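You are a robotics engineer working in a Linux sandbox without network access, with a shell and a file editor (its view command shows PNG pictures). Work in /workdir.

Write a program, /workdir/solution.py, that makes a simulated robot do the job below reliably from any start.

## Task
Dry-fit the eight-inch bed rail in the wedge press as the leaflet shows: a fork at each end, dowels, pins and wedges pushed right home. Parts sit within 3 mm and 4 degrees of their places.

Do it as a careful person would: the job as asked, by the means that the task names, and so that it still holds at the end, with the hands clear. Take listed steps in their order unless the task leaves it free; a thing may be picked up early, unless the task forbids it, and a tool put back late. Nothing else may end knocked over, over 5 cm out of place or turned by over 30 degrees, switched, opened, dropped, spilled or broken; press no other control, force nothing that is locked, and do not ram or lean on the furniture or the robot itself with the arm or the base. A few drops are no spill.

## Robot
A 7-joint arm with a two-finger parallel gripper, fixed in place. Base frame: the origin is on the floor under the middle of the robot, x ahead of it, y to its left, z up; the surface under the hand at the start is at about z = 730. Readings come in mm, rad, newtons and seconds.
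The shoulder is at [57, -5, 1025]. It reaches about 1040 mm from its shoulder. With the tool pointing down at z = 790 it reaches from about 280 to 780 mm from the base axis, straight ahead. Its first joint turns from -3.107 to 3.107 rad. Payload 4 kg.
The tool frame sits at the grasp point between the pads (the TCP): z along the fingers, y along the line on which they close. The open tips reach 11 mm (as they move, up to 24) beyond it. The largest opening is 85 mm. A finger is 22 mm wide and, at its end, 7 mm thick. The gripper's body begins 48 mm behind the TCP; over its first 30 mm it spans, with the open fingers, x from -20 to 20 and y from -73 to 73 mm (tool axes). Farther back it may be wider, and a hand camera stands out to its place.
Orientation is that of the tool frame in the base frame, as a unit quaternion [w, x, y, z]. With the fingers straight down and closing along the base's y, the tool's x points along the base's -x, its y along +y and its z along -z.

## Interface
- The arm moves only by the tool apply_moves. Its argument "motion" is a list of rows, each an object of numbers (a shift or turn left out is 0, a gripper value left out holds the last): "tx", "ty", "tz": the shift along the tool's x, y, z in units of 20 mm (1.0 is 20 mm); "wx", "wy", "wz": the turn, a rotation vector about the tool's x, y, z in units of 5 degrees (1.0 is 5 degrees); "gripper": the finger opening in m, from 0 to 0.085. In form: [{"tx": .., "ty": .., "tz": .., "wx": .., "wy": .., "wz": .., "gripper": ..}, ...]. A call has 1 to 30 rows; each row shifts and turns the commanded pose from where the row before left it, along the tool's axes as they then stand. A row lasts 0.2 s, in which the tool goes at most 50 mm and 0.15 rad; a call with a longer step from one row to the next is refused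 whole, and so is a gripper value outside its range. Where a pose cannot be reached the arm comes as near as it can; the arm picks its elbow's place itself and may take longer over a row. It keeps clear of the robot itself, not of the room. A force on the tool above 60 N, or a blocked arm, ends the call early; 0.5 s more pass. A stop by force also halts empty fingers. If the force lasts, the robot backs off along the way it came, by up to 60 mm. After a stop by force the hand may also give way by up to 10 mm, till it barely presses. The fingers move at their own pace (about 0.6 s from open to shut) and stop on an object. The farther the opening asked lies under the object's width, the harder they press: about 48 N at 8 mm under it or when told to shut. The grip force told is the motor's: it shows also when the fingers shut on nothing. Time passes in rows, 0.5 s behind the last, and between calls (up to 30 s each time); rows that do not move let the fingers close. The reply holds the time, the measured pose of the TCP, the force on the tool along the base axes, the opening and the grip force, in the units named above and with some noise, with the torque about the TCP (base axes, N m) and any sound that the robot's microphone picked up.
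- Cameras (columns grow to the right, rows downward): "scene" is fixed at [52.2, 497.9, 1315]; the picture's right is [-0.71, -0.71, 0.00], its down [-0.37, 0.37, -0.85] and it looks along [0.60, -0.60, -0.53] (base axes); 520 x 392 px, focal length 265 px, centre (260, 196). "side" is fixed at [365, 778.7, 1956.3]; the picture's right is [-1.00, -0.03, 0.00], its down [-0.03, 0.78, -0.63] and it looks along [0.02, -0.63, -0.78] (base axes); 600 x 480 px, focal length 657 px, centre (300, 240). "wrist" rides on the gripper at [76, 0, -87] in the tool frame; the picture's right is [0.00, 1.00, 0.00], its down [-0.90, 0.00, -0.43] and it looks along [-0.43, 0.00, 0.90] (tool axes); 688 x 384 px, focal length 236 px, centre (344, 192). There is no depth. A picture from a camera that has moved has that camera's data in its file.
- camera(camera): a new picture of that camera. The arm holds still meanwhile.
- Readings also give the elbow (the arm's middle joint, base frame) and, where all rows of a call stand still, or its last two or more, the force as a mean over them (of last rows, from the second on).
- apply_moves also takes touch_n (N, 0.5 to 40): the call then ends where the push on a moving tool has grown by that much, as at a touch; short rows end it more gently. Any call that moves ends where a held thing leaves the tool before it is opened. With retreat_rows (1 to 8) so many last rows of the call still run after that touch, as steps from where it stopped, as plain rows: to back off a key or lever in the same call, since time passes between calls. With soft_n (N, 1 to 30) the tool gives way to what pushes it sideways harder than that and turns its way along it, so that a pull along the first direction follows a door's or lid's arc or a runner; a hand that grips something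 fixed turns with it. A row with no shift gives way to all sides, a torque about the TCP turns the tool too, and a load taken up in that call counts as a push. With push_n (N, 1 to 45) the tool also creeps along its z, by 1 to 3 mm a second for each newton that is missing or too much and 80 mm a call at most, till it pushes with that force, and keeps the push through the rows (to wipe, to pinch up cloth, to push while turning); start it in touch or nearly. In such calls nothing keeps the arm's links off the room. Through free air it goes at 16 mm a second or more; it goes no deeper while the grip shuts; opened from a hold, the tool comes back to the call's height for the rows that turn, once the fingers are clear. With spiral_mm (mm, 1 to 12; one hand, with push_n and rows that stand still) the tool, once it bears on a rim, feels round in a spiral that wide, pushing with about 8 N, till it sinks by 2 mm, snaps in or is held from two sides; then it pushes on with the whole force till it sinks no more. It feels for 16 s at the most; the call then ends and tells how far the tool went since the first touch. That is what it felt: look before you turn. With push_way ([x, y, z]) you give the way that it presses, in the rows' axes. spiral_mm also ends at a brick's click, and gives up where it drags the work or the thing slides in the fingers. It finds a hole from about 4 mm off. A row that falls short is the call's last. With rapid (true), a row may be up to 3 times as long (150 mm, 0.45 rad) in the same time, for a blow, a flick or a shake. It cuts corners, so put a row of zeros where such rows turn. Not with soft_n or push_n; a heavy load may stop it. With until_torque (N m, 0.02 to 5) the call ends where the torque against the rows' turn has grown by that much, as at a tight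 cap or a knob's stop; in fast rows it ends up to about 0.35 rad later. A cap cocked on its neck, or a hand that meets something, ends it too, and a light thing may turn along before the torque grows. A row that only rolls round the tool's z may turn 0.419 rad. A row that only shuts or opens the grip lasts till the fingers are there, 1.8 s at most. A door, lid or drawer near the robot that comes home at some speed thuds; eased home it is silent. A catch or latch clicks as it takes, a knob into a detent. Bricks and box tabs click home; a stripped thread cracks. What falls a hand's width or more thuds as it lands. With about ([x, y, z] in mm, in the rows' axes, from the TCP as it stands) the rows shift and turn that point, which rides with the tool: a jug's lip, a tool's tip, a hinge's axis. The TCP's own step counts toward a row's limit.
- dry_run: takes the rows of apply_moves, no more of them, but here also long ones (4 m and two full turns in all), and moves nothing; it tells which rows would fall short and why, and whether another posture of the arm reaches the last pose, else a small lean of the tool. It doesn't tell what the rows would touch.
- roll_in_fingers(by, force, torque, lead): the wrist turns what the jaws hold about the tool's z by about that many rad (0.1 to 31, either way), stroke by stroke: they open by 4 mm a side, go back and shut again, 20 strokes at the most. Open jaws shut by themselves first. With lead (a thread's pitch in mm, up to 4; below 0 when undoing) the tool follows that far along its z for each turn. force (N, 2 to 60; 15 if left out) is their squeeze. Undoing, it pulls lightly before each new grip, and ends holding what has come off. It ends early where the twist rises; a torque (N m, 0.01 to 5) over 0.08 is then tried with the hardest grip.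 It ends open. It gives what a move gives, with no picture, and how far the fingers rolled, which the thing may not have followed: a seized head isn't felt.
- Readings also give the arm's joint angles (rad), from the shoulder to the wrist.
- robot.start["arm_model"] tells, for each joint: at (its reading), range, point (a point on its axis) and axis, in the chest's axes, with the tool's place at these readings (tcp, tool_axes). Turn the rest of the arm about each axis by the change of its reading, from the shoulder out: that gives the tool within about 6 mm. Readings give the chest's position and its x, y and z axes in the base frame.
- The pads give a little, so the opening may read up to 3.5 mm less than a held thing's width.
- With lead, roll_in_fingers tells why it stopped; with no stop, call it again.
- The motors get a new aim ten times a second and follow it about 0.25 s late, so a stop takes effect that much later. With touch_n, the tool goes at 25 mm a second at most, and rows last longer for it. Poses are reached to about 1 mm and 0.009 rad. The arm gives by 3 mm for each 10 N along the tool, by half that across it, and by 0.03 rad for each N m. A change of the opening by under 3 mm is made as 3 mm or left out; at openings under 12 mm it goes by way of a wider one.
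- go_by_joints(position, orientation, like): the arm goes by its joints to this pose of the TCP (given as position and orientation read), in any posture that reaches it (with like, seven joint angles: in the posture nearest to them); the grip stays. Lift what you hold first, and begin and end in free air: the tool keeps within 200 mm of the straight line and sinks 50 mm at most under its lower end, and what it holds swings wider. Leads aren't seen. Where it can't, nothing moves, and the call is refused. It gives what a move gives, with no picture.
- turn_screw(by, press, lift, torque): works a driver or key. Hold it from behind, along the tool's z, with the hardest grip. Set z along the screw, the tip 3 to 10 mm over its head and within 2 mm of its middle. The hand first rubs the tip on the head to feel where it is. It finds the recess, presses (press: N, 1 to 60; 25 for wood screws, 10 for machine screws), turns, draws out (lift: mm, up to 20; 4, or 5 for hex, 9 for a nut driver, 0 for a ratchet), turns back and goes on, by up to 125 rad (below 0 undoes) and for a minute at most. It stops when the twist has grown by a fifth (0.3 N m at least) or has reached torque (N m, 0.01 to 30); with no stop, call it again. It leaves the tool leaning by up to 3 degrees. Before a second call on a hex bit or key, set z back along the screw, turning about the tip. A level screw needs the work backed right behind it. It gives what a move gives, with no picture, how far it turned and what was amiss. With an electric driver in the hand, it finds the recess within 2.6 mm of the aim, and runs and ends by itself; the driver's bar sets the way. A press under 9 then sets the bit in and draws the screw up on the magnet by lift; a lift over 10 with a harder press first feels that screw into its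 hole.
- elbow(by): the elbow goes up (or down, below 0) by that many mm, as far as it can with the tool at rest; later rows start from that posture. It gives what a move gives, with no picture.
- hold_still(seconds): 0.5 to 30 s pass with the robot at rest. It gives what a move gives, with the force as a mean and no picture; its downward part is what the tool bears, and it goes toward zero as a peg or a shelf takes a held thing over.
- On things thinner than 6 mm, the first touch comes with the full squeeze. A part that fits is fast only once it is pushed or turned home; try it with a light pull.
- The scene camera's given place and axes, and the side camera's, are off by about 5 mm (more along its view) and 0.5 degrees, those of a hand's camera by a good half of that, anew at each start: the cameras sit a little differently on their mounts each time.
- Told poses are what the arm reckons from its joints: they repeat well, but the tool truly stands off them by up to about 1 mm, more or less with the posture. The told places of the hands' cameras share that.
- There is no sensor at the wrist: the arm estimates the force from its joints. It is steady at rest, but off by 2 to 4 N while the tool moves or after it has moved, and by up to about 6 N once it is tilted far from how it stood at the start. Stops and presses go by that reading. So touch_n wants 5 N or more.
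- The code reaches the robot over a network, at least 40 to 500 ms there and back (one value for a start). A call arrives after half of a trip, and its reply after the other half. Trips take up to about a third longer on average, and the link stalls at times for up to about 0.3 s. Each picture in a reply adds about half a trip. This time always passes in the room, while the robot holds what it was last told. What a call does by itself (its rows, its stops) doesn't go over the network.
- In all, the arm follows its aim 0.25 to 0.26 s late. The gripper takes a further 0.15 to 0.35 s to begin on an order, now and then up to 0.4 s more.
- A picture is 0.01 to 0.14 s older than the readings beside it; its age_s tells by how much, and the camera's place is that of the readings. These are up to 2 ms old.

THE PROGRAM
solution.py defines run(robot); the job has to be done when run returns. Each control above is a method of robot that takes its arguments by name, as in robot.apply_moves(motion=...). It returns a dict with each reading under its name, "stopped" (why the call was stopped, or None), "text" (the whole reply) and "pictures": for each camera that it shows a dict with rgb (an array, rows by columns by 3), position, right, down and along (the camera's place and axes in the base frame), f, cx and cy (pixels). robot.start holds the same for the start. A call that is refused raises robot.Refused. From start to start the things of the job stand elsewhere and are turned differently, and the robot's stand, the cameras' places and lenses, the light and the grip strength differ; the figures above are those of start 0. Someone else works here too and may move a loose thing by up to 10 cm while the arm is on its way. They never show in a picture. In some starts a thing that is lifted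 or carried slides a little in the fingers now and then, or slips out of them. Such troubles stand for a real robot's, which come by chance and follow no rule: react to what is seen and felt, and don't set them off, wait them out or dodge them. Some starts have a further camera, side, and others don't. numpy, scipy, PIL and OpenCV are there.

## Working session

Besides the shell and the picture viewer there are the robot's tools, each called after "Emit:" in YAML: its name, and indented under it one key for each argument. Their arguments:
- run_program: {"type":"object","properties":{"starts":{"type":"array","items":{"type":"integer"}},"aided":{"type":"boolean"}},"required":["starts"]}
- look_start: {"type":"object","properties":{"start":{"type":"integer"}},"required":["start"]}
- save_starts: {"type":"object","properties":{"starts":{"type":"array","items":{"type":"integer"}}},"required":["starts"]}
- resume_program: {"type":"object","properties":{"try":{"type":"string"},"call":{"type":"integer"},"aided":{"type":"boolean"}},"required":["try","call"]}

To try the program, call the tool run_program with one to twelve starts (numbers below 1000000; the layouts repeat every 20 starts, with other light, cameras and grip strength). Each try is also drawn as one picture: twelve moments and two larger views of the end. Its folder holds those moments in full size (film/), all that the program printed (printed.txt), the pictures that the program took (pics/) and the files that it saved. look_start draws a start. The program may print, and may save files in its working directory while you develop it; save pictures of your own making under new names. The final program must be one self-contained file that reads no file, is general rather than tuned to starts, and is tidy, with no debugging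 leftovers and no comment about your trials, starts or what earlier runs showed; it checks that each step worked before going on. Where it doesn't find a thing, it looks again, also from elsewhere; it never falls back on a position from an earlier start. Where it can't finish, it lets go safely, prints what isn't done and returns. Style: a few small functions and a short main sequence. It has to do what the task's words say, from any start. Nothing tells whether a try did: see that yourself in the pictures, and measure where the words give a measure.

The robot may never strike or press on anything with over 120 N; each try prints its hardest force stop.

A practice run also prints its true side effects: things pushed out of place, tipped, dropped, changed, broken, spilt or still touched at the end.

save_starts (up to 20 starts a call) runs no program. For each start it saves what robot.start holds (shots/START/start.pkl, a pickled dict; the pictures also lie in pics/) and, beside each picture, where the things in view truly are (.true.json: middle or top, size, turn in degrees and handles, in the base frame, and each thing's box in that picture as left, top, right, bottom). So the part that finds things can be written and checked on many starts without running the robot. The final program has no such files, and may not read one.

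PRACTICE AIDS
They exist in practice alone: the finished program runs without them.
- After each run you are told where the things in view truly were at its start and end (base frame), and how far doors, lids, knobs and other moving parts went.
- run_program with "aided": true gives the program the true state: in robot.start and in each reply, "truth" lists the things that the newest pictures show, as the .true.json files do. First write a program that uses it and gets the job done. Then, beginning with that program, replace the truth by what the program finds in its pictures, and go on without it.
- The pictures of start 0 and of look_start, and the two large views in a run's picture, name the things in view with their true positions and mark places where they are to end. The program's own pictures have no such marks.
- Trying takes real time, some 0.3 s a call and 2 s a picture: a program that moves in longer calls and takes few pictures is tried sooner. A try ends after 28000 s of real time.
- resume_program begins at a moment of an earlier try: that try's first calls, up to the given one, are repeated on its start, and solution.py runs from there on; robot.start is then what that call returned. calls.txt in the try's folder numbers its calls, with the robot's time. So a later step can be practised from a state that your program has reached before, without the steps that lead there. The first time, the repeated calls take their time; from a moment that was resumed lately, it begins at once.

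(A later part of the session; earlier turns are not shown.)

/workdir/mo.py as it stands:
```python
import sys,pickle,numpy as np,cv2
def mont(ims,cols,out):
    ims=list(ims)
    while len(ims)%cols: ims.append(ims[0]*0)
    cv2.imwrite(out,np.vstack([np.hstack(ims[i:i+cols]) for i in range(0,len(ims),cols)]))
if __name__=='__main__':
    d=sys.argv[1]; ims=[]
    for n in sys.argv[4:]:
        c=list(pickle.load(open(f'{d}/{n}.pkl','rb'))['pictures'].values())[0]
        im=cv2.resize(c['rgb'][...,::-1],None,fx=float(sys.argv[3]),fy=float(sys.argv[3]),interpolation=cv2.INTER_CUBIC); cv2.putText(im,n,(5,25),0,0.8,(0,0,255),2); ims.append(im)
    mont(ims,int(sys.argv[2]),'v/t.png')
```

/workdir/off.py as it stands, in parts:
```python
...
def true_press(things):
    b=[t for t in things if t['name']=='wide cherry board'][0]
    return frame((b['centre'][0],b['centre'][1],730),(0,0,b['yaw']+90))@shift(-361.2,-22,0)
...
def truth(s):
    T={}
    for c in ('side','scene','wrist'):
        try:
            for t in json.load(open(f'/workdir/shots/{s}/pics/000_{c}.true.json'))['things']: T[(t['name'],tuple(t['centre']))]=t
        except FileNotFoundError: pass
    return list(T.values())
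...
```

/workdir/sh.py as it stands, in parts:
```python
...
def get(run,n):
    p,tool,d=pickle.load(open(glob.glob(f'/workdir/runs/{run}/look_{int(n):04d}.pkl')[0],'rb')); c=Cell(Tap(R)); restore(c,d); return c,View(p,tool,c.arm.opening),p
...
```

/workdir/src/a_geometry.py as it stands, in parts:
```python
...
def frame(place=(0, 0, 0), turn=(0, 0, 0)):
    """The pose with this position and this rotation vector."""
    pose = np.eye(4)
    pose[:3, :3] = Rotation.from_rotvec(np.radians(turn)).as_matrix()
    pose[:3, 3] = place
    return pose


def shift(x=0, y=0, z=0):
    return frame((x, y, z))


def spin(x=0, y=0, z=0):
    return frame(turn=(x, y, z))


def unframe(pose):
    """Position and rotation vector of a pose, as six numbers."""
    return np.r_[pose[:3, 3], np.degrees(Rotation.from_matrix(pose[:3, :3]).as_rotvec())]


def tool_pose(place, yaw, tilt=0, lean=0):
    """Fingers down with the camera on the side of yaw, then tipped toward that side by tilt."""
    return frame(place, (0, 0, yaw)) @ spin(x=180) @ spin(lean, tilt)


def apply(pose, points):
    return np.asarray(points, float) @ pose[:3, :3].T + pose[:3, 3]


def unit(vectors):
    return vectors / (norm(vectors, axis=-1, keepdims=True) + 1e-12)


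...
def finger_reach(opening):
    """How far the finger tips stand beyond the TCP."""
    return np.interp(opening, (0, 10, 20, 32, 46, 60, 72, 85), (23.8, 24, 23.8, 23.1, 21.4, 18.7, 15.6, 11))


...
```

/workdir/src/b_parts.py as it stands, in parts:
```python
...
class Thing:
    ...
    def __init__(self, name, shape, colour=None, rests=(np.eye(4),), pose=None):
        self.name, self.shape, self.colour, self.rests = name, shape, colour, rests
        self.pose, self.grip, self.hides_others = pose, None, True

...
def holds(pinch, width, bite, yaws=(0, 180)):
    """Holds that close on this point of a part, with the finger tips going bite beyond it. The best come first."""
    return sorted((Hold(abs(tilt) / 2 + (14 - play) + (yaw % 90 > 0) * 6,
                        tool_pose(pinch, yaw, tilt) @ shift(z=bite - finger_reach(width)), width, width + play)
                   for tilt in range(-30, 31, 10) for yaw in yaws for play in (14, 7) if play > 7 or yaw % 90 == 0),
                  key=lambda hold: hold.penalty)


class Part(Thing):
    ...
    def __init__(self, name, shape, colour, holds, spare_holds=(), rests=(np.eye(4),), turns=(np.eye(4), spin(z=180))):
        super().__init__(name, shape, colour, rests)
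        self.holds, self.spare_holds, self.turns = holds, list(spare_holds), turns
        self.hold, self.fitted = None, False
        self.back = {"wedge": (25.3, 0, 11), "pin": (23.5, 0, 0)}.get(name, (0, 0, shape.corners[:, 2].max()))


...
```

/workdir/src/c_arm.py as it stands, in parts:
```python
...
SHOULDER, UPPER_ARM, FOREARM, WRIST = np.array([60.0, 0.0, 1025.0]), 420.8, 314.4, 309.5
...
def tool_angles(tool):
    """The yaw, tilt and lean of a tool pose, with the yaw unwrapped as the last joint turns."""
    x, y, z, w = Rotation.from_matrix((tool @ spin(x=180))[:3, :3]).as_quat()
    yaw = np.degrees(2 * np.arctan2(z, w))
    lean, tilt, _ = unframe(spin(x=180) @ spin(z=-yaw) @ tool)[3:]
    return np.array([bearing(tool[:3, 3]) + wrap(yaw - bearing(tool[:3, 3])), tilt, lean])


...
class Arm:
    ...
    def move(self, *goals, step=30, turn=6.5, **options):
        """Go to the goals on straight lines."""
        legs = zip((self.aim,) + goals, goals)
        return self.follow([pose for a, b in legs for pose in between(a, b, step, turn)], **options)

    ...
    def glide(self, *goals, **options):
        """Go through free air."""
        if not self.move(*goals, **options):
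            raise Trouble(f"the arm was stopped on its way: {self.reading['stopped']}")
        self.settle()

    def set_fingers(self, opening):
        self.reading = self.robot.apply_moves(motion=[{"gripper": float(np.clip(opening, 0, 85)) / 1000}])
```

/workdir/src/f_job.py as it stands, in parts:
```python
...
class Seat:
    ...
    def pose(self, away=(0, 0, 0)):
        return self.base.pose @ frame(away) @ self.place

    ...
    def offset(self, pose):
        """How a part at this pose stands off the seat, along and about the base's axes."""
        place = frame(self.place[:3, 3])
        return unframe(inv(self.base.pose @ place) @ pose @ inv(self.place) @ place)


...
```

```bash
cd /workdir; cat src/e_plan.py src/f_job.py
```

```text
# ---------------------------------------------------------------- planning

MARGINS = (20, 12, 6, 3)


def polar(tool):
    return np.r_[bearing(tool[:3, 3]), norm((tool[:3, 3] - SHOULDER)[:2]), tool[2, 3], tool_angles(tool)]


def from_polar(angle, radius, z, yaw, tilt=0, lean=0):
    return tool_pose(apply(frame((*SHOULDER[:2], z), (0, 0, angle)), (radius, 0, 0)), yaw, tilt, lean)


def raised(tool, z, upright=False):
    """The reachable pose at this height that is nearest to being straight over the tool."""
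    angle, radius, _, yaw, tilt, lean = polar(tool)
    for r in np.linspace(radius, 430, int(abs(radius - 430) / 15) + 2):
        pose = from_polar(angle, r, z, yaw, *(() if upright else (tilt, lean)))
        if forearm(pose) is not None and forearm(shift(z=8) @ pose) is not None:
            break
    return pose


def arc(start, end):
    """Poses on a way round the robot, without the start."""
    a, b = polar(start), polar(end)
    return [from_polar(*v) for v in np.linspace(a, b, int(abs(b[0] - a[0]) / 15) + 2)[1:]]


class Space:
    """The room between obstacles, for the hand at some opening and what it holds."""

    def __init__(self, obstacles, opening, held=None):
        self.obstacles, self.hand, self.held = obstacles, gripper_shape(round(opening)), held

    def gap(self, tool):
        """The least distance of the obstacles from the hand, the forearm and the held thing."""
        joints = forearm(tool)
        if joints is None:
            return -FAR
        bodies = [Thing("hand", self.hand, pose=tool), Thing("wrist", WRIST_SHAPE, pose=tool)]
        if self.held is not None:
            bodies.append(Thing(self.held.name, self.held.shape, pose=self.held.pose_at(tool)))
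        link = np.linspace(*joints, 12)
        return min([body.gap(thing) for thing in self.obstacles for body in bodies]
                   + [thing.shape.distance(apply(inv(thing.pose), link)).min() - 50
                      for thing in self.obstacles if thing.shape in (PRESS, LEAFLET)])

    def clear(self, poses, margin):
        steps = [p for a, b in zip(poses, poses[1:]) for p in between(a, b, 14, 4)]
        return all(self.gap(pose) > margin for k in (7, 3, 5, 1, 6, 2, 4, 0) for pose in steps[k::8])

    def climb(self, tool, z, margin, upright=False):
        """A way from the tool up to this height, straight or after a step aside, or None."""
        least = min(margin, self.gap(tool) - 1)
        steps = [(0, 0)] + list(itertools.product((25, 60), (180, 135, -135, 90, -90, 45, -45, 0)))
        for distance, angle in steps:
            aside = frame(apply(spin(z=bearing(tool[:3, 3]) + angle), (distance, 0, 0))) @ tool
            way = [tool, aside, raised(aside, z, upright)]
            if self.gap(way[-1]) > margin and self.clear(way, least):
                return way
        return None

    def route(self, start, goal, floor):
        """Poses that lead to the goal and cross over as low as may be, but not under the floor."""
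        heights = np.arange(max(start[2, 3], goal[2, 3], floor), BENCH_Z + 500, 35)
        for margin, z, upright in itertools.product(MARGINS, heights, (False, True)):
            up = self.climb(start, z, margin, upright)
            down = up and self.climb(goal, z, margin, upright)
            if down and self.clear(up[-1:] + arc(up[-1], down[-1]), margin):
                return up + up[-1:] + arc(up[-1], down[-1]) + down[::-1]
        raise Trouble("there is no clear way for the arm")

    def cost(self, poses):
        """How awkward these poses are: tight, or with the last joint turned far."""
        gap = min(map(self.gap, poses)) if all(map(forearm, poses)) else -FAR
        twist = abs(tool_angles(poses[0])[0] - bearing(poses[0][:3, 3]))
        return 3 * (8 - min(gap, 8)) + twist / 100 if gap > 1 else np.inf


Plan = collections.namedtuple("Plan", "cost part pose hold")


def best_hold(part, choices, seat, obstacles):
    """The plan that best suits where the part lies and its seat, or None.

    The plan's pose is the part's, turned so that the hold sets it into the seat as it is."""
    best = Plan(np.inf, part, None, None)
    for hold in choices:
        if hold.penalty >= best.cost:
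            break
        at_pick, at_seat = Space(obstacles, hold.opening), Space(obstacles, hold.width + 8)
        picks = [at_pick.cost([tool, tool @ shift(z=-22), tool @ shift(z=-45), shift(z=45) @ tool])
                 for tool in (part.pose @ turn @ hold.tool for turn in part.turns)]
        if hold.penalty + min(picks) < best.cost:
            places = [at_seat.cost([pose @ turn @ hold.tool for pose in seat.path()]) for turn in seat.turns]
            cost, turn = hold.penalty + min(picks) + min(places), seat.turns[np.argmin(places)]
            if cost < best.cost:
                best = Plan(cost, part, part.pose @ part.turns[np.argmin(picks)] @ inv(turn),
                            hold._replace(tool=turn @ hold.tool))
    return best if best.hold else None

# ---------------------------------------------------------------- the job

PECKS = ((0, 0), (0.9, 0), (-0.9, 0), (0, 1.2), (0, -1.2), (1.8, 0), (-1.8, 0))


class Lost(Trouble):
    """A part is not where it was seen last."""


class Seat:
    """Where a part belongs on its base, and the shifts from there that lead to it: entry first, mouth last."""

    def __init__(self, kind, base, place, lead, turns=(np.eye(4), spin(z=180))):
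        self.kind, self.base, self.place, self.lead, self.turns = kind, base, place, np.array(lead, float), turns
        self.way, self.depth = -np.round(unit(self.lead[-1])), np.abs(self.lead[-1]).max() - 6
        self.part = None

    def pose(self, away=(0, 0, 0)):
        return self.base.pose @ frame(away) @ self.place

    def path(self):
        return [self.pose(away) for away in self.lead] + [self.pose()]

    def offset(self, pose):
        """How a part at this pose stands off the seat, along and about the base's axes."""
        place = frame(self.place[:3, 3])
        return unframe(inv(self.base.pose @ place) @ pose @ inv(self.place) @ place)


def make_seats(press, wide):
    """The seats in the order of the leaflet."""
    fork_z = BASE_TOP + WIDE + NARROW - FORK_SLOT
    batten_z = fork_z + FORK_HEIGHT
    rolls = [spin(x=angle) for angle in (0, 15, -15)]
    return (
        [Seat("wide board", press, shift(z=BASE_TOP), [(0, 66, 62), (0, 0, 62), (0, 0, 44)])]
        + [Seat("dowel", wide, shift(x, 0, WIDE - 22), [(-np.sign(x) * 12, 0, 62), (0, 0, 28)]) for x in DOWEL_HOLES]
        + [Seat("narrow board", wide, shift(z=WIDE), [(0, 66, 42), (0, 0, 42), (0, 0, 28)])]
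        + [Seat("fork", press, shift(a * FORK_X, 0, fork_z), [(-a * 30, 0, 115), (0, 0, 96)]) for a in BOTH]
        + [Seat("batten", press, shift(z=batten_z), [(0, 0, 85), (0, 0, 66)])]
        + [Seat("pin", press, frame((a * POST_X, POST_FRONT, PIN_Z), (0, 0, 90)), [(0, 100, 0), (0, 79, 0)], rolls)
           for a in BOTH]
        + [Seat("wedge", press, frame((a * POST_OUTER, 0, batten_z + BATTEN_HEIGHT), (0, 0, 90 - a * 90)),
                [(a * 92, 0, 22), (a * 72, 0, 2)], [np.eye(4)]) for a in BOTH])


class Cell:
    """The robot with what it knows of the bench."""

    def __init__(self, robot):
        self.arm, self.parts = Arm(robot), make_parts()
        self.press, self.leaflet = Thing("press", PRESS, PINE), Thing("leaflet", LEAFLET)
        self.block, self.cradle = Thing("dowel block", DOWEL_BLOCK, BEECH), Thing("pin cradle", PIN_CRADLE, BEECH)
        self.room = [Thing("robot", ROBOT_COLUMN, pose=np.eye(4))]
        self.loose = [part for parts in self.parts.values() for part in parts]
        self.sight = Sight([self.press, self.leaflet, self.block, self.cradle] + self.loose,
                           inv(self.arm.tool) @ camera_pose(robot.start["pictures"]["wrist"]))
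        self.seats = make_seats(self.press, self.parts["wide board"][0])
        self.held, self.sharpness = None, None

    def obstacles(self, *but):
        return [t for t in self.room + self.sight.things if t.pose is not None and t.grip is None and t not in but]

    def space(self):
        return Space(self.obstacles(), self.arm.opening, self.held)

    def look(self):
        """Take a picture, and learn from the press in it where the tool stands."""
        picture = self.arm.robot.camera(camera="wrist")["pictures"]["wrist"]
        told = camera_pose(picture) @ inv(self.sight.told_mount)
        view = View(picture, told, self.arm.opening)
        if self.sharpness is not None:
            known = self.press.pose
            self.sight.refine(self.press, [view], np.repeat([0.4, 0.03], 3), (3, 2, 1.5))
            self.arm.register(known @ inv(self.press.pose))
            self.press.pose = known
            view.tool = view.hand.pose = self.arm.offset @ told
            print('        reg', unframe(inv(told) @ view.tool)) #D
        return view

    def travel(self, goal, floor=BENCH_Z + 170):
        self.arm.glide(*self.space().route(self.arm.aim, goal, floor))

    def views_from(self, poses):
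        views = []
        for pose in poses:
            self.arm.glide(*arc(self.arm.aim, pose))
            views.append(self.look())
        return views

    def survey(self):
        """Find the press, calibrate the camera on it and find the other things round it."""
        sight, press = self.sight, self.press
        views = self.views_from([from_polar(angle, 380, BENCH_Z + 400, angle - 90, 15) for angle in (-80, -40, 0, 40)])
        sight.balance(views)
        sight.search(press, views, shift(350, -150, BENCH_Z), (450, 600))
        if press.pose[:2, 1] @ (press.centre - SHOULDER)[:2] > 0:
            press.pose = press.pose @ spin(z=180)
        stands = [polar(press.pose @ tool_pose(place, yaw, tilt)) for place, yaw, tilt in (
            ((330, 40, 380), 0, 20), ((130, 0, 370), 0, 0), ((-130, 0, 370), 0, 0), ((0, 60, 370), -90, 0),
            ((130, 0, 370), 180, 0), ((-130, 0, 370), 180, 20), ((-380, 60, 350), 180, 10))]
        views += self.views_from([from_polar(angle, np.clip(r, 330, 560), *rest) for angle, r, *rest in stands])
        share, _ = sight.refine(press, views, np.array([10, 10, 1, 0.2, 0.2, 5]), (10, 8, 6, 5, 4, 3, 2.5, 1.5, 1.5),
                                np.repeat([3, 0.4], 3))
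        if share < 0.5:
            raise Trouble("the press is not found")
        self.sharpness = share
        self.room += [Thing("bench", BENCH_AND_WALL, pose=press.pose), Thing("rack", RACK, pose=press.pose)]
        sight.best_of(self.leaflet, views, [press.pose @ shift(x, -80) for x in range(-520, -300, 12)])
        for thing in [self.block, self.cradle] + [part for part in self.loose if part.name != "dowel"]:
            merit = sight.search(thing, views, press.pose @ shift(-50), (600, 300))
            print("  found", thing.name, round(merit / share, 2), unframe(inv(press.pose) @ thing.pose)) #D
            self.block.hides_others = self.cradle.hides_others = False
        for dowel, place in zip(self.parts["dowel"], DOWEL_SEATS):
            dowel.pose = self.block.pose @ frame(place)

    def sees(self, part, view):
        """Refit a part where it was seen last. Tells whether it is there, or None if the view can't tell."""
        before = part.pose
        share, length = self.sight.refine(part, [view], resting_slack(before, 0.2))
        print("   sees", self.arm.robot.n, part.name, round(share / self.sharpness, 2), round(length), unframe(inv(before) @ part.pose)) #D
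        if share > 0.5 * self.sharpness and length > 20:
            return True
        part.pose = before
        return False if length > 20 else None

    def find(self, part):
        """Look for a part that is not where it was seen last."""
        place = apply(inv(self.press.pose), part.centre) * (1, 1, 0)
        self.travel(raised(self.arm.aim, BENCH_Z + 360, True))
        part.pose, views = None, []
        for x, y, yaw in ((70, 0, 0), (0, 60, -90), (-70, 0, 180)):
            self.travel(raised(self.press.pose @ tool_pose(place + (x, y, 0), yaw), BENCH_Z + 360))
            views.append(self.look())
        merit = self.sight.search(part, views, self.press.pose @ frame(place), (170 + part.shape.radius,) * 2)
        print("  find", part.name, round(merit / self.sharpness, 2), part.pose is not None and unframe(inv(self.press.pose) @ part.pose)) #D
        if merit < 0.45 * self.sharpness:
            raise Trouble(f"the {part.name} is not found")

    def plan(self, seat):
        """Choose a part for the seat and a hold for it, or None."""
        parts = [part for part in self.parts[seat.kind] if not part.fitted]
        plans = (best_hold(part, part.holds, seat, self.obstacles(part)) for part in parts)
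        if len(parts) > 2:
            return next(filter(None, plans), None)
        return min(filter(None, plans), key=lambda plan: plan.cost, default=None)

    def open_spots(self, part):
        """Seats on the open bench from where the part is easily gripped, the nearest first."""
        obstacles, parked = self.obstacles(part), copy.copy(part)
        here = apply(inv(self.press.pose), part.centre)[:2]
        for place in sorted(itertools.product(range(-520, 400, 40), range(-170, 180, 40)), key=lambda xy: norm(xy - here)):
            for yaw in range(0, 360, 45):
                spot = Seat(part.name, self.press, frame((*place, 0), (0, 0, yaw)) @ shift(-part.shape.middle[0]),
                            [(0, 0, 40), (0, 0, 8)], part.turns)
                parked.pose = spot.pose()
                if (all(parked.gap(thing) > 28 for thing in obstacles if thing.name != "bench")
                        and min(Space(obstacles, 85).gap(parked.pose @ hold.tool @ shift(z=-20))
                                for hold in part.holds[:2]) > 15):
                    yield spot

    def plan_parking(self, part):
        for spot in itertools.islice(self.open_spots(part), 8):
            plan = best_hold(part, part.spare_holds, spot, self.obstacles(part))
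            if plan:
                return spot, plan
        raise Trouble(f"the {part.name} can't be gripped")

    def take(self, plan):
        """Pick up a part."""
        arm, (_, part, part.pose, hold) = self.arm, plan
        print("  hold", part.name, round(plan.cost, 1), tool_angles(part.pose @ hold.tool), hold.opening) #D
        arm.set_fingers(hold.opening)
        near = part.pose @ hold.tool @ shift(z=-45)
        ways = (self.space().climb(near, max(near[2, 3] + 50, BENCH_Z + 170), margin) for margin in MARGINS)
        self.travel(next(filter(None, ways), [near])[-1])
        if not self.sees(part, self.look()):
            raise Lost(part)
        self.travel(part.pose @ hold.tool @ shift(z=-45), 0)
        if not self.sees(part, self.look()):
            raise Lost(part)
        arm.move(part.pose @ hold.tool @ shift(z=-25), part.pose @ hold.tool, touch_n=10)
        if norm((arm.tool - part.pose @ hold.tool)[:3, 3]) < 3.5:
            arm.set_fingers(0)
        print("  shut", arm.opening, arm.reading["gripper_force"], arm.force) #D
        if not -4.5 < arm.opening - hold.width < 2:
            arm.set_fingers(hold.opening)
            arm.glide(arm.aim @ shift(z=-45))
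            raise Lost(part)
        off = unframe(inv(self.look().tool) @ part.pose @ hold.tool)
        part.grip, part.hold, self.held = frame(off[:3] * (1, 0, 1), off[3:] * (0, 1, 0)) @ inv(hold.tool), hold, part
        arm.glide(shift(z=20) @ arm.aim, step=10)
        arm.glide(shift(z=25) @ arm.aim)
        self.check_grip()

    def check_grip(self):
        """See how the part sits in the fingers."""
        part, before = self.held, self.held.grip
        if self.arm.opening < part.hold.width - 4.5:
            raise Trouble(f"the {part.name} has slipped out")
        view, pivot = self.look(), part.pivot
        free, _ = self.sight.refine(part, [view], np.array([2, 0.4, 3, 0.01, 3, 0.1]), (10, 8, 6, 4, 2.5, 1.5, 1.5))
        slid, part.grip = part.grip, before
        share, length = self.sight.refine(part, [view], np.array([0.2, 0.3, 0.2, 0.01, 0.05, 0.1]), (2.5, 1.5, 1.5))
        print("   grip", self.arm.robot.n, part.name, round(share, 2), round(length), unframe(inv(before @ pivot) @ part.grip @ pivot), 'free', round(free, 2), unframe(inv(before @ pivot) @ slid @ pivot), self.arm.opening) #D
        if free > share + 0.12:
            print("  SLID") #D
            part.grip = slid
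        return view

    def park(self, part):
        """Move a part that is hemmed in to an open spot."""
        spot, plan = self.plan_parking(part)
        print("  PARK", part.name, spot.place[:2, 3]) #D
        self.take(plan)
        self.bring(spot)
        self.arm.move(self.tool_at(spot, (0, 0, -1)), step=2, touch_n=6)
        self.let_go()
        self.find(part)

    def tool_at(self, seat, away=(0, 0, 0)):
        """The tool pose that has the held part this far from its seat."""
        return seat.pose(away) @ inv(self.held.grip)

    def bring(self, seat):
        """Carry the held part to the mouth of its seat."""
        arm = self.arm
        self.travel(self.tool_at(seat, seat.lead[0]))
        for away in seat.lead[1:]:
            self.check_grip()
            if not arm.move(self.tool_at(seat, away), touch_n=8):
                raise Trouble(f"the {seat.kind} met something on its way")
            arm.settle()

    def enter(self, seat):
        """Feel the held part into its seat, as far as it goes with ease."""
        arm, mouth = self.arm, seat.lead[-1]
        across = np.eye(3)[seat.way == 0][::-1]
        for peck in PECKS:
            view = self.check_grip()
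            if seat.base is not self.press:
                before = seat.base.pose #D
                r = \
                self.sight.refine(seat.base, [view], np.array([0.5, 0.4, 0.1, 0.05, 0.02, 0.05]), (2.5, 1.5, 1.5))
                print("   base", np.array(r), unframe(inv(before) @ seat.base.pose)) #D
            aside = peck @ across
            print("  mouth", seat.offset(view.tool @ self.held.grip) - np.r_[mouth, 0, 0, 0]) #D
            if arm.move(self.tool_at(seat, mouth + aside), self.tool_at(seat, mouth + aside + 12 * seat.way), step=1.5, touch_n=8):
                arm.move(self.tool_at(seat, mouth * (seat.way == 0) * 0.5 + aside * 0.5 + 2.5 * seat.way), touch_n=9)
            off = seat.offset(arm.tool @ self.held.grip)
            print("  in", seat.kind, peck, off, arm.force, str(arm.reading["stopped"])[:20]) #D
            if -off[:3] @ seat.way < seat.depth - 5:
                return
            arm.glide(self.tool_at(seat, mouth + aside))
        raise Trouble(f"the {seat.kind} doesn't go in")

    def let_go(self):
        arm, part = self.arm, self.held
        arm.set_fingers(part.hold.width + 8)
        part.pose, part.grip, self.held = arm.tool @ part.grip, None, None
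        arm.glide(arm.aim @ shift(z=-30))

    def press_home(self, seat):
        """Push the part with the shut fingers, step by step, until it goes no farther."""
        arm, part = self.arm, seat.part
        home, way = seat.pose(), seat.base.pose[:3, :3] @ seat.way
        left = -seat.offset(part.pose)[:3] @ seat.way
        poke = arm.aim.copy()
        poke[:3, 3] = apply(home, part.back) - (0 if seat.way[2] else 11) * way
        poke = poke @ shift(z=(0 if seat.way[2] else 7) - finger_reach(0))
        before = frame(-(left + 6) * way) @ poke
        arm.glide(shift(z=max(0, arm.aim[2, 3] - before[2, 3])) @ before)
        arm.set_fingers(0)
        arm.glide(before)
        rest, lefts = arm.force, [99, 99]
        for over in np.arange(4 - left, 30, 3):
            moved = arm.move(frame(over * way) @ poke, step=5)
            force, lefts = (rest - arm.force) @ way, lefts + [(poke - arm.tool)[:3, 3] @ way]
            print("  press", round(over, 1), "left", round(lefts[-1], 1), "F", round(force, 1), unframe(inv(poke) @ arm.tool)) #D
            if not moved or force > 46 or (lefts[-1] < 2 and lefts[-2] - lefts[-1] < 0.4 and force > 15):
                break
        arm.move(frame(-8 * way) @ poke)
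        arm.glide(shift(z=30) @ arm.aim)
        part.pose = frame(-max(lefts[-1] - 1, 0) * way) @ home

    def check_seat(self, seat):
        part = seat.part
        share, length = self.sight.refine(part, [self.look()], np.array([2, 1, 0.4, 0.1, 0.3, 0.3]))
        print("  seated", self.arm.robot.n, part.name, round(share, 2), round(length), seat.offset(part.pose)) #D
        if part.name != "wide board":
            part.pose = seat.pose()

    def complete(self, seat):
        for _ in range(6):
            try:
                if self.held is None:
                    plan = self.plan(seat)
                    if plan is None:
                        self.park(next(part for part in self.parts[seat.kind] if not part.fitted))
                        continue
                    self.take(plan)
                seat.part = self.held
                self.bring(seat)
                self.enter(seat)
                break
            except Lost as lost:
                print("  TROUBLE lost", self.arm.robot.n, lost.args[0].name) #D
                self.find(lost.args[0])
            except Trouble as trouble:
                print("  TROUBLE", self.arm.robot.n, trouble, self.arm.opening) #D
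                part = self.held
                if part is not None and self.arm.opening < part.hold.width - 4.5:
                    part.pose, part.grip, self.held = self.arm.tool @ part.grip, None, None
                    self.find(part)
        else:
            raise Trouble(f"the {seat.kind} is not fitted")
        self.let_go()
        seat.part.fitted = True
        if seat.kind in ("dowel", "pin", "wedge"):
            self.press_home(seat)
        self.check_seat(seat)
```

```bash
cd /workdir; cat dev.py t1.py mk.sh o12.py off.py sh.py; ls
```

```text
import pickle,json,time,os,copy,traceback
np.set_printoptions(precision=2,suppress=True,linewidth=200)
class Tap:
    def __init__(s,robot,n=0): s.r=robot; s.n=n; s.start=robot.start; s.Refused=robot.Refused; s.log=[]
    def __getattr__(s,k):
        f=getattr(s.r,k)
        def g(**a):
            r=f(**a); s.n+=1; s.last=r; return r
        return g
def state(c):
    return dict(mount=c.sight.mount,told=c.sight.told_mount,cast=c.sight.cast,sharp=c.sharpness,aim=c.arm.aim,offset=c.arm.offset,reading={k:v for k,v in c.arm.reading.items() if k!='pictures'},
        things=[{k:(list(v) if k=='hold' and v else v) for k,v in t.__dict__.items() if k in('pose','grip','fitted','hides_others','hold')} for t in c.sight.things],
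        seats=[(None if s.part is None else c.loose.index(s.part),getattr(s,'turn',None)) for s in c.seats],n=c.arm.robot.n)
def restore(c,d):
    c.sight.mount,c.sight.told_mount,c.sight.cast,c.sharpness,c.arm.aim,c.arm.offset,c.arm.reading=[d[k] for k in('mount','told','cast','sharp','aim','offset','reading')]
    for t,x in zip(c.sight.things,d['things']): t.__dict__.update(x)
    for s,(i,turn) in zip(c.seats,d['seats']): s.part=None if i is None else c.loose[i]; s.turn=turn
    c.held=next((t for t in c.loose if t.grip is not None),None)
    c.room+=[Thing("bench",BENCH_AND_WALL,pose=c.press.pose),Thing("rack",RACK,pose=c.press.pose)]
    for t in c.loose:
        if isinstance(t.hold,list): t.hold=Hold(*t.hold)
def mark(c,name):
    pickle.dump(state(c),open(f'state_{name}.pkl','wb')); print(f'== {name} call {c.arm.robot.n} t={c.arm.reading.get("time_s")} cpu={time.process_time():.0f}',flush=True)
_look=Cell.look
def look(c):
    v=_look(c); n=c.arm.robot.n
    pickle.dump((c.arm.robot.last['pictures']['wrist'],v.tool,state(c)),open(f'look_{n:04d}.pkl','wb')); return v
Cell.look=look
def begin(robot,path=None):
    if path is None: return Cell(Tap(robot))
    d=pickle.load(open(path,'rb')); t=Tap(robot,d['n']); t.start=dict(d['reading'],pictures={'wrist':dict(position=(0,0,0),right=(1,0,0),down=(0,1,0),along=(0,0,1))}); c=Cell(t); restore(c,d); return c
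TN={'wide cherry board':'wide board','narrow cherry board':'narrow board','shouldered batten':'batten','walnut fork':'fork','steel pin':'pin','red wedge':'wedge','fluted dowel':'dowel'}
_look2=Cell.look
def look(c):
    v=_look2(c); tr=c.arm.robot.last.get('truth')
    if tr and c.sharpness is not None and all(p.pose is not None for p in c.parts['dowel']):
        tr=tr['things'] if isinstance(tr,dict) else tr
        for t in tr:
            k=TN.get(t['name'])
            if not k: continue
            cand=[(np.array(t['centre'])-apply(p.pose_at(v.tool),p.shape.middle),p) for p in c.parts[k] if p.pose is not None]
            if not cand: print('   TRUE lost',t); continue
            d,p=min(cand,key=lambda x:norm(x[0]))
            if p.grip is not None: print('   true held',c.arm.robot.n,k,v.tool[:3,:3].T@d,'tilt',t['tilt'])
            elif norm(d)>4: print('   TRUE off',c.arm.robot.n,k,d,t['yaw'],t['tilt'],t['foot_top_z'])
    return v
Cell.look=look
def run(robot):
    c=begin(robot); c.survey(); mark(c,0); print('sharp',c.sharpness)
    try:
        for i,s in enumerate(c.seats):
            c.complete(s); mark(c,i+1)
    except Trouble as t: print('GAVE UP',t); mark(c,'x')
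    for i in range(12): print('.'*100)
cd /workdir; cat src/*.py dev.py ${1:-t1.py} > solution.py; python -c "import solution"
from sh import *
from off import true_things
import sys
rng=np.random.default_rng(0)
for s in map(int,sys.argv[1:]):
    c=Cell(Tap(R)); th=true_things(s); P=c.press.pose=th[0].pose; c.block.pose=th[1].pose; c.cradle.pose=th[2].pose; c.leaflet.pose=P@shift(-410,-80)
    c.room+=[Thing("bench",BENCH_AND_WALL,pose=P),Thing("rack",RACK,pose=P)]
    for t in th[3:]:
        k=TN[t.name]
        if k!='dowel': next(p for p in c.parts[k] if p.pose is None).pose=t.pose
    for d,pl in zip(c.parts['dowel'],DOWEL_SEATS): d.pose=c.block.pose@frame(pl)
    aim=from_polar(-60,450,1080,-150); out=[]; t0=time.time()
    def go(plan,seat):
        global aim
        part,hold=plan.part,plan.hold; part.pose=plan.pose; g=part.pose@hold.tool; msg=f'{part.name[:3]}{plan.cost:.0f}'
        try:
            Space(c.obstacles(),hold.opening).route(aim,g@shift(z=-45),900); part.grip=inv(hold.tool)
            msg+='>' ; Space(c.obstacles(part),hold.width,part).route(shift(z=45)@g,seat.path()[0]@hold.tool,900); msg=msg[:-1]
        except Trouble: msg+='!ROUTE'
        aim=seat.pose()@hold.tool@shift(z=-35); part.grip=None; part.pose=seat.pose(); out.append(msg)
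    for seat in c.seats:
        plan=c.plan(seat)
        if plan is None:
            part=next(p for p in c.parts[seat.kind] if not p.fitted)
            try: spot,plan=c.plan_parking(part)
            except Trouble: out.append('FAIL'); part.fitted=True; part.pose=seat.pose(); continue
            out.append(f'PARK{spot.place[:2,3].round()}'); go(plan,spot); plan=c.plan(seat)
        go(plan,seat); plan.part.fitted=True
    print(s,' '.join(out),round(time.time()-t0),flush=True)
import glob,pickle,json,time,sys
for f in sorted(glob.glob('/workdir/src/[a-d]_*.py')): exec(open(f).read())
from mo import mont
np.set_printoptions(precision=2,suppress=True,linewidth=200)
def true_press(things):
    b=[t for t in things if t['name']=='wide cherry board'][0]
    return frame((b['centre'][0],b['centre'][1],730),(0,0,b['yaw']+90))@shift(-361.2,-22,0)
def tool_of(r):
    T=frame(r['position']); T[:3,:3]=Rotation.from_quat(np.roll(r['orientation'],-1)).as_matrix(); return T
def truth(s):
    T={}
    for c in ('side','scene','wrist'):
        try:
            for t in json.load(open(f'/workdir/shots/{s}/pics/000_{c}.true.json'))['things']: T[(t['name'],tuple(t['centre']))]=t
        except FileNotFoundError: pass
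    return list(T.values())
SH={'wide cherry board':WIDE_BOARD,'narrow cherry board':NARROW_BOARD,'shouldered batten':BATTEN,'walnut fork':FORK,'steel pin':PIN,'red wedge':WEDGE,'fluted dowel':DOWEL}
def true_pose(t):
    sh=SH[t['name']]; return frame(t['centre'],(0,0,t['yaw']+(-90 if sh is PIN else 0)))@frame(-sh.middle)
def load(s):
    st=pickle.load(open(f'/workdir/shots/{s}/start.pkl','rb')); M=inv(tool_of(st))@camera_pose(st['pictures']['wrist'])
    V=pickle.load(open(sorted(glob.glob(f'/workdir/runs/00[89]_start{s}/views.pkl'))[-1],'rb'))
    return [View(p,camera_pose(p)@inv(M),85) for p,r in V],M
def true_things(s):
    tr=truth(s); P=true_press(tr)
    th=[Thing('press',PRESS,pose=P),Thing('block',DOWEL_BLOCK,pose=P@shift(-325.3,147.1)),Thing('cradle',PIN_CRADLE,pose=P@shift(-305.2,17))]
    for t in tr:
        T=true_pose(t)
        if t['name']=='steel pin' and T[:3,0]@P[:3,1]<0: T=frame(t['centre'],(0,0,t['yaw']+90))@frame(-PIN.middle)
        th.append(Thing(t['name'],SH[t['name']],pose=T))
    return th
def overlay(si,v,things,sc=2):
    im=cv2.resize((np.clip(v.light,0,1)**(1/2.2)*255).astype(np.uint8)[...,::-1],None,fx=sc,fy=sc,interpolation=cv2.INTER_CUBIC)
    for t in things:
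        if t.pose is None: continue
        i=si.visible_edges(t,v)
        for p in v.pixels(apply(si.in_camera(t,v),t.shape.points[i])): cv2.circle(im,tuple((((p+.5)*sc-.5)*16).astype(int)),10,(0,255,0),-1,cv2.LINE_AA,4)
    return im
# usage: sh.py run scale cols crop(x0,y0,x1,y1) n...
import glob,pickle,sys
for f in sorted(glob.glob('/workdir/src/*.py')): exec(open(f).read())
exec(open('/workdir/dev.py').read())
from mo import mont
class R: Refused=Exception; start=dict(position=(0,0,0),orientation=(1,0,0,0),pictures={'wrist':dict(position=(0,0,0),right=(1,0,0),down=(0,1,0),along=(0,0,1))})
def get(run,n):
    p,tool,d=pickle.load(open(glob.glob(f'/workdir/runs/{run}/look_{int(n):04d}.pkl')[0],'rb')); c=Cell(Tap(R)); restore(c,d); return c,View(p,tool,c.arm.opening),p
def draw(c,v,p,sc,crop,dots=True):
    im=cv2.resize(p['rgb'][...,::-1],None,fx=sc,fy=sc,interpolation=cv2.INTER_CUBIC); si=c.sight
    for t in si.things:
        if t.pose is None or not dots: continue
        for q in v.pixels(apply(si.in_camera(t,v),t.shape.points[si.visible_edges(t,v)])): cv2.circle(im,tuple((((q+.5)*sc-.5)*16).astype(int)),9,(0,255,0) if t.grip is None else (255,0,255),-1,cv2.LINE_AA,4)
    return im[int(crop[1]*sc):int(crop[3]*sc),int(crop[0]*sc):int(crop[2]*sc)].copy()
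if __name__=='__main__':
    ims=[]
    for n in sys.argv[5:]:
        im=draw(*get(sys.argv[1],n.rstrip('r')),float(sys.argv[2]),eval(sys.argv[4]),n[-1]!='r'); cv2.putText(im,n,(5,25),0,0.8,(0,0,255),2); ims.append(im)
    mont(ims,int(sys.argv[3]),'/workdir/v/t.png')
DV.npy
DV1.6.npy
DV2.2.npy
G.json
G1.6.json
G2.2.json
a.txt
b.txt
base.py
col.pkl
dev.py
fit1.py
fit2.py
fitted.pkl
geo.py
m1.py
mk.sh
mo.py
mont.py
o1.py
o10.py
o11.py
o12.py
o13.py
o14.py
o15.py
o2.py
o3.py
o4.py
o5.py
o6.py
o7.py
o8.py
o9.py
off.py
pics
rect.py
runs
sh.py
shots
solution.py
src
start0
t1.py
t2.py
v
vis0.py
```

```bash
cd /workdir; cat o14.py o15.py; python - <<'E'
from off import *
for s in range(20):
    P=true_press(truth(s)); print(s,unframe(P)[[0,1,5]], 'far seat', apply(P,(-188,0,267))[:2], norm(apply(P,(-188,0,267))[:2]-SHOULDER[:2]))
E
```

```text
from sh import *
from off import true_things
for s in (8,17,3):
    c=Cell(Tap(R)); th=true_things(s); P=c.press.pose=th[0].pose; c.leaflet.pose=P@shift(-410,-80); c.parts['wide board'][0].pose=c.seats[0].pose()
    seat=c.seats[14]; w=c.parts['wedge'][0]; sp=Space(c.obstacles(),40)
    for h in w.holds:
        if h.opening==46:
            ps=[p@h.tool for p in seat.path()]
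            print(s,tool_angles(ps[0]).round(),round(bearing(ps[0][:3,3])),[round(sp.gap(p),1) for p in ps],[round(norm(p[:3,3]-WRIST*p[:3,2]-SHOULDER)) for p in ps])
from sh import *
ims=[]
for run,n,z in (('017_start0',401,40),('015_start0',2,0),('015_start0',8,0),('015_start0',10,0),('015_start0',22,0)):
    c,v,p=get(run,n); c0=get('017_start0',401)[0]; P=c0.press.pose
    S=2 if z else 1
    X,Y=np.meshgrid(np.arange(200,500,1/S) if z else np.arange(-700,600.),np.arange(250,-250,-1/S) if z else np.arange(300,-350,-1.))
    pts=apply(inv(v.tool@c0.sight.mount)@P,np.stack([X,Y,np.full_like(X,z)],-1)); m=v.pixels(pts).astype(np.float32)
    im=cv2.remap(p['rgb'][...,::-1],m[...,0],m[...,1],cv2.INTER_LINEAR); ims.append(im)
a=ims[0]; b=np.zeros_like(ims[1])
for i in ims[1:]: b=np.where(b.sum(2,keepdims=True)>120,b,i)
for x in range(-700,600,100): cv2.line(b,(x+700,0),(x+700,650),(0,255,0),1); cv2.putText(b,str(x),(x+702,12),0,0.4,(0,255,255))
for y in range(-300,300,100): cv2.line(b,(0,300-y),(1300,300-y),(0,255,0),1); cv2.putText(b,str(y),(2,298-y),0,0.4,(0,255,255))
for x in range(200,500,50): cv2.line(a,(2*x-400,0),(2*x-400,1000),(0,255,0),1); cv2.putText(a,str(x),(2*x-398,200),0,0.4,(0,255,255))
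for y in range(-250,250,50): cv2.line(a,(0,500-2*y),(600,500-2*y),(0,255,0),1); cv2.putText(a,str(y),(2,498-2*y),0,0.4,(0,255,255))
cv2.imwrite('v/t.png',np.hstack([a[150:800],b]))
0 [467.  -65.2  90. ] far seat [ 467.  -253.2] 479.33207695709234
1 [ 355.15 -305.96   45.  ] far seat [ 222.21 -438.9 ] 467.9164816978632
2 [ 461.15 -340.96   45.  ] far seat [ 328.21 -473.9 ] 544.5355929915523
3 [ 390.15 -411.96   45.  ] far seat [ 257.21 -544.9 ] 579.4898071539436
4 [ 355.15 -305.96   45.  ] far seat [ 222.21 -438.9 ] 467.9164816978632
5 [ 425.15 -305.96   45.  ] far seat [ 292.21 -438.9 ] 496.5437508807155
6 [517.   34.8  90. ] far seat [ 517.  -153.2] 481.99506221537155
7 [467.  -15.2  90. ] far seat [ 467.  -203.2] 454.9057484798361
8 [ 567.  -115.2   90. ] far seat [ 567.  -303.2] 590.7446487273497
9 [ 355.15 -375.96   45.  ] far seat [ 222.21 -508.9 ] 534.1270906089978
10 [ 417.  -115.2   90. ] far seat [ 417.  -303.2] 468.3793761471569
11 [467.  -15.2  90. ] far seat [ 467.  -203.2] 454.9057484798361
12 [ 461.15 -340.96   45.  ] far seat [ 328.21 -473.9 ] 544.5355929915523
13 [467.  -65.2  90. ] far seat [ 467.  -253.2] 479.33207695709234
14 [417.  -15.2  90. ] far seat [ 417.  -203.2] 410.77882126516687
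15 [417.  -65.2  90. ] far seat [ 417.  -253.2] 437.6748107899287
16 [467.  -65.2  90. ] far seat [ 467.  -253.2] 479.33207695709234
17 [ 355.15 -517.96   45.  ] far seat [ 222.21 -650.9 ] 670.8078537494468
18 [517.  -65.2  90. ] far seat [ 517.  -253.2] 522.4550124173371
19 [ 461.15 -340.96   45.  ] far seat [ 328.21 -473.9 ] 544.5355929915523
```

```bash
cd /workdir; python - <<'E'
import re
p='src/f_job.py'; s=open(p).read()
s=s.replace('''    def __init__(self, kind, base, place, lead, turns=(np.eye(4), spin(z=180))):
        self.kind, self.base, self.place, self.lead, self.turns = kind, base, place, np.array(lead, float), turns
        self.way, self.depth = -np.round(unit(self.lead[-1])), np.abs(self.lead[-1]).max() - 6
        self.part = None
''','''    def __init__(self, kind, base, place, lead, turns=(np.eye(4), spin(z=180))):
        self.kind, self.base, self.place, self.lead, self.turns = kind, base, place, np.array(lead, float), turns
        self.way = -np.round(unit(self.lead[-1]))
        self.short, self.enough = {"dowel": (0, 17), "pin": (0, 20), "wedge": (18, 26)}.get(kind, (0, 2.5))
        self.part = None
''')
s=s.replace("+ [self.pose()]","+ [self.pose(-self.short * self.way)]")
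s=s.replace("[(a * 92, 0, 22), (a * 72, 0, 2)]","[(a * 78, 0, 16), (a * 72, 0, 2)]")
s=s.replace("aside * 0.5 + 2.5 * seat.way)","aside * 0.5 + (2.5 - seat.short) * seat.way)")
s=s.replace("< seat.depth - 5:","< seat.enough:")
a=s.index("    def press_home"); b=s.index("    def check_seat")
s=s[:a]+'''    def poke_pose(self, seat):
        """The tool pose at which the shut fingers touch the back of the part when it is home."""
        back, way = apply(seat.pose(), seat.part.back), seat.base.pose[:3, :3] @ seat.way
        yaw, tilt, _ = tool_angles(self.arm.aim)
        if seat.way[2]:
            return tool_pose(back, yaw) @ shift(z=-finger_reach(0))
        axes = tool_pose(back, yaw, tilt)[:3, :3]
        corner = back + 15 * (way * min(0, axes[:, 2] @ way / -axes[2, 2]) - (0, 0, 1))
        return tool_pose(corner, yaw, tilt) @ shift(-11.3 * np.sign(axes[:, 0] @ way), 0, -finger_reach(0))

    def press_home(self, seat):
        """Push the part with the shut fingers, step by step, until it goes no farther."""
        arm, part = self.arm, seat.part
        poke, way = self.poke_pose(seat), seat.base.pose[:3, :3] @ seat.way
        left = -seat.offset(part.pose)[:3] @ seat.way
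        before = frame(-(left + 6) * way) @ poke
        arm.glide(shift(z=max(0, arm.aim[2, 3] - before[2, 3])) @ before)
        arm.set_fingers(0)
        arm.glide(before)
        rest, lefts, drag = arm.force, [99], 5
        for over in np.arange(4 - min(left, 8 if seat.short else 99), 30, 3):
            moved = arm.move(frame(over * way) @ poke, step=5)
            force, lefts = (rest - arm.force) @ way, lefts + [(poke - arm.tool)[:3, 3] @ way]
            print("  press", round(over, 1), "left", round(lefts[-1], 1), "F", round(force, 1), unframe(inv(poke) @ arm.tool)) #D
            if lefts[-2] - lefts[-1] > 1:
                drag = max(drag, force)
            if not moved or force > 46 or (lefts[-1] < 2 and force > drag + 12):
                break
        arm.move(frame(-8 * way) @ poke)
        arm.glide(shift(z=30) @ arm.aim)
        part.pose = frame(-max(lefts[-1] - 1, 0) * way) @ seat.pose()

'''+s[b:]
open(p,'w').write(s)
p='src/b_parts.py'; s=open(p).read()
s=s.replace('{"wedge": (25.3, 0, 11), "pin": (23.5, 0, 0)}','{"wedge": (25, 0, 20), "pin": (23.2, 0, 10.7)}')
open(p,'w').write(s)
E
sh mk.sh; timeout 500 python o14.py; (timeout 500 python o12.py 17 8 & timeout 500 python o12.py 3 14; wait)
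```

```text
8 [-90.   0.  -0.] -38 [30.0, 30.0, np.float64(16.0)] [717, 708, 679]
8 [90.  0. -0.] -38 [30.0, 30.0, np.float64(16.0)] [717, 708, 679]
8 [-90. -10.  -0.] -38 [-30.0, -30.0, np.float64(18.4)] [748, 738, 706]
8 [ 90. -10.  -0.] -38 [30.0, 30.0, np.float64(10.3)] [685, 676, 650]
8 [-90.  10.  -0.] -38 [30.0, 30.0, np.float64(10.3)] [685, 676, 650]
8 [90. 10. -0.] -38 [-30.0, -30.0, np.float64(18.4)] [748, 738, 706]
8 [-90. -20.  -0.] -38 [-30.0, -30.0, -30.0] [776, 767, 732]
8 [ 90. -20.  -0.] -38 [30.0, 30.0, np.float64(5.2)] [653, 644, 622]
8 [-90.  20.  -0.] -38 [30.0, 30.0, np.float64(5.2)] [653, 644, 622]
8 [90. 20. -0.] -38 [-30.0, -30.0, -30.0] [776, 767, 732]
8 [-90. -30.  -0.] -39 [-30.0, -30.0, -30.0] [803, 794, 756]
8 [ 90. -30.  -0.] -37 [np.float64(22.6), np.float64(16.5), np.float64(-0.9)] [621, 613, 594]
8 [-90.  30.  -0.] -37 [30.0, np.float64(24.6), np.float64(-0.9)] [621, 613, 594]
8 [90. 30. -0.] -39 [-30.0, -30.0, -30.0] [803, 794, 756]
17 [-135.    0.   -0.] -82 [-30.0, -30.0, -30.0] [789, 781, 751]
17 [45. -0. -0.] -82 [-30.0, -30.0, -30.0] [789, 781, 751]
17 [-135.  -10.   -0.] -83 [-30.0, -30.0, -30.0] [820, 811, 779]
17 [ 45. -10.  -0.] -82 [-30.0, -30.0, np.float64(10.3)] [757, 749, 722]
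17 [-135.   10.   -0.] -82 [-30.0, -30.0, np.float64(10.3)] [757, 749, 722]
17 [45. 10. -0.] -83 [-30.0, -30.0, -30.0] [820, 811, 779]
17 [-135.  -20.   -0.] -83 [-30.0, -30.0, -30.0] [849, 841, 806]
17 [ 45. -20.  -0.] -82 [30.0, 30.0, np.float64(5.2)] [725, 717, 693]
17 [-135.   20.   -0.] -82 [30.0, 30.0, np.float64(5.2)] [725, 717, 693]
17 [45. 20. -0.] -83 [-30.0, -30.0, -30.0] [849, 841, 806]
17 [-135.  -30.   -0.] -83 [-30.0, -30.0, -30.0] [876, 867, 830]
17 [ 45. -30.  -0.] -82 [np.float64(22.6), np.float64(16.5), np.float64(-0.9)] [694, 686, 666]
17 [-135.   30.   -0.] -82 [30.0, np.float64(24.6), np.float64(-0.9)] [694, 686, 666]
17 [45. 30. -0.] -83 [-30.0, -30.0, -30.0] [876, 867, 830]
3 [-135.    0.   -0.] -78 [30.0, 30.0, np.float64(16.0)] [700, 691, 666]
3 [45. -0. -0.] -78 [30.0, 30.0, np.float64(16.0)] [700, 691, 666]
3 [-135.  -10.   -0.] -78 [-30.0, 30.0, np.float64(18.4)] [727, 718, 689]
3 [ 45. -10.  -0.] -78 [30.0, 30.0, np.float64(10.3)] [672, 664, 642]
3 [-135.   10.   -0.] -78 [30.0, 30.0, np.float64(10.3)] [672, 664, 642]
3 [45. 10. -0.] -78 [-30.0, 30.0, np.float64(18.4)] [727, 718, 689]
3 [-135.  -20.   -0.] -78 [-30.0, -30.0, np.float64(16.7)] [752, 743, 712]
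3 [ 45. -20.  -0.] -77 [30.0, 30.0, np.float64(5.2)] [644, 636, 618]
3 [-135.   20.   -0.] -77 [30.0, 30.0, np.float64(5.2)] [644, 636, 618]
3 [45. 20. -0.] -78 [-30.0, -30.0, np.float64(16.7)] [752, 743, 712]
3 [-135.  -30.   -0.] -78 [-30.0, -30.0, -30.0] [776, 767, 732]
3 [ 45. -30.  -0.] -77 [np.float64(22.6), np.float64(16.5), np.float64(-0.9)] [617, 609, 596]
3 [-135.   30.   -0.] -77 [30.0, np.float64(24.6), np.float64(-0.9)] [617, 609, 596]
3 [45. 30. -0.] -78 [-30.0, -30.0, -30.0] [776, 767, 732]
3 wid1 dow23 dow23 dow7 dow6 dow6 dow6 nar1 for6 for6 bat3 pin16 pin17 wed2 PARK[-200.  171.] wed1 wed3 19
17 wid1 dow23 dow23 dow7 dow6 dow6 dow6 nar1 for11 for16 bat2 pin16 pin17 wed14 PARK[141. 150.] wed14 wed28 20
8 wid1 dow23 dow23 dow7 dow6 dow6 dow6 nar1 for1 for16 bat2 pin16 pin17 wed3 wed18 20
14 wid1 dow23 dow23 dow7 dow6 dow6 dow6 nar1 for1 for1 bat27 pin17 pin17 wed18 PARK[181. 150.] wed3 wed2 21
```

```bash
cd /workdir; sed -i 's/"wedge": (18, 26)/"wedge": (20, 28)/' src/f_job.py; sed -i 's/for tilt in range(-30, 31, 10) for yaw/for tilt in (-30, -25, -20, -10, 0, 10, 20, 25, 30) for yaw/' src/b_parts.py; sh mk.sh
```

```text
(no output)
```

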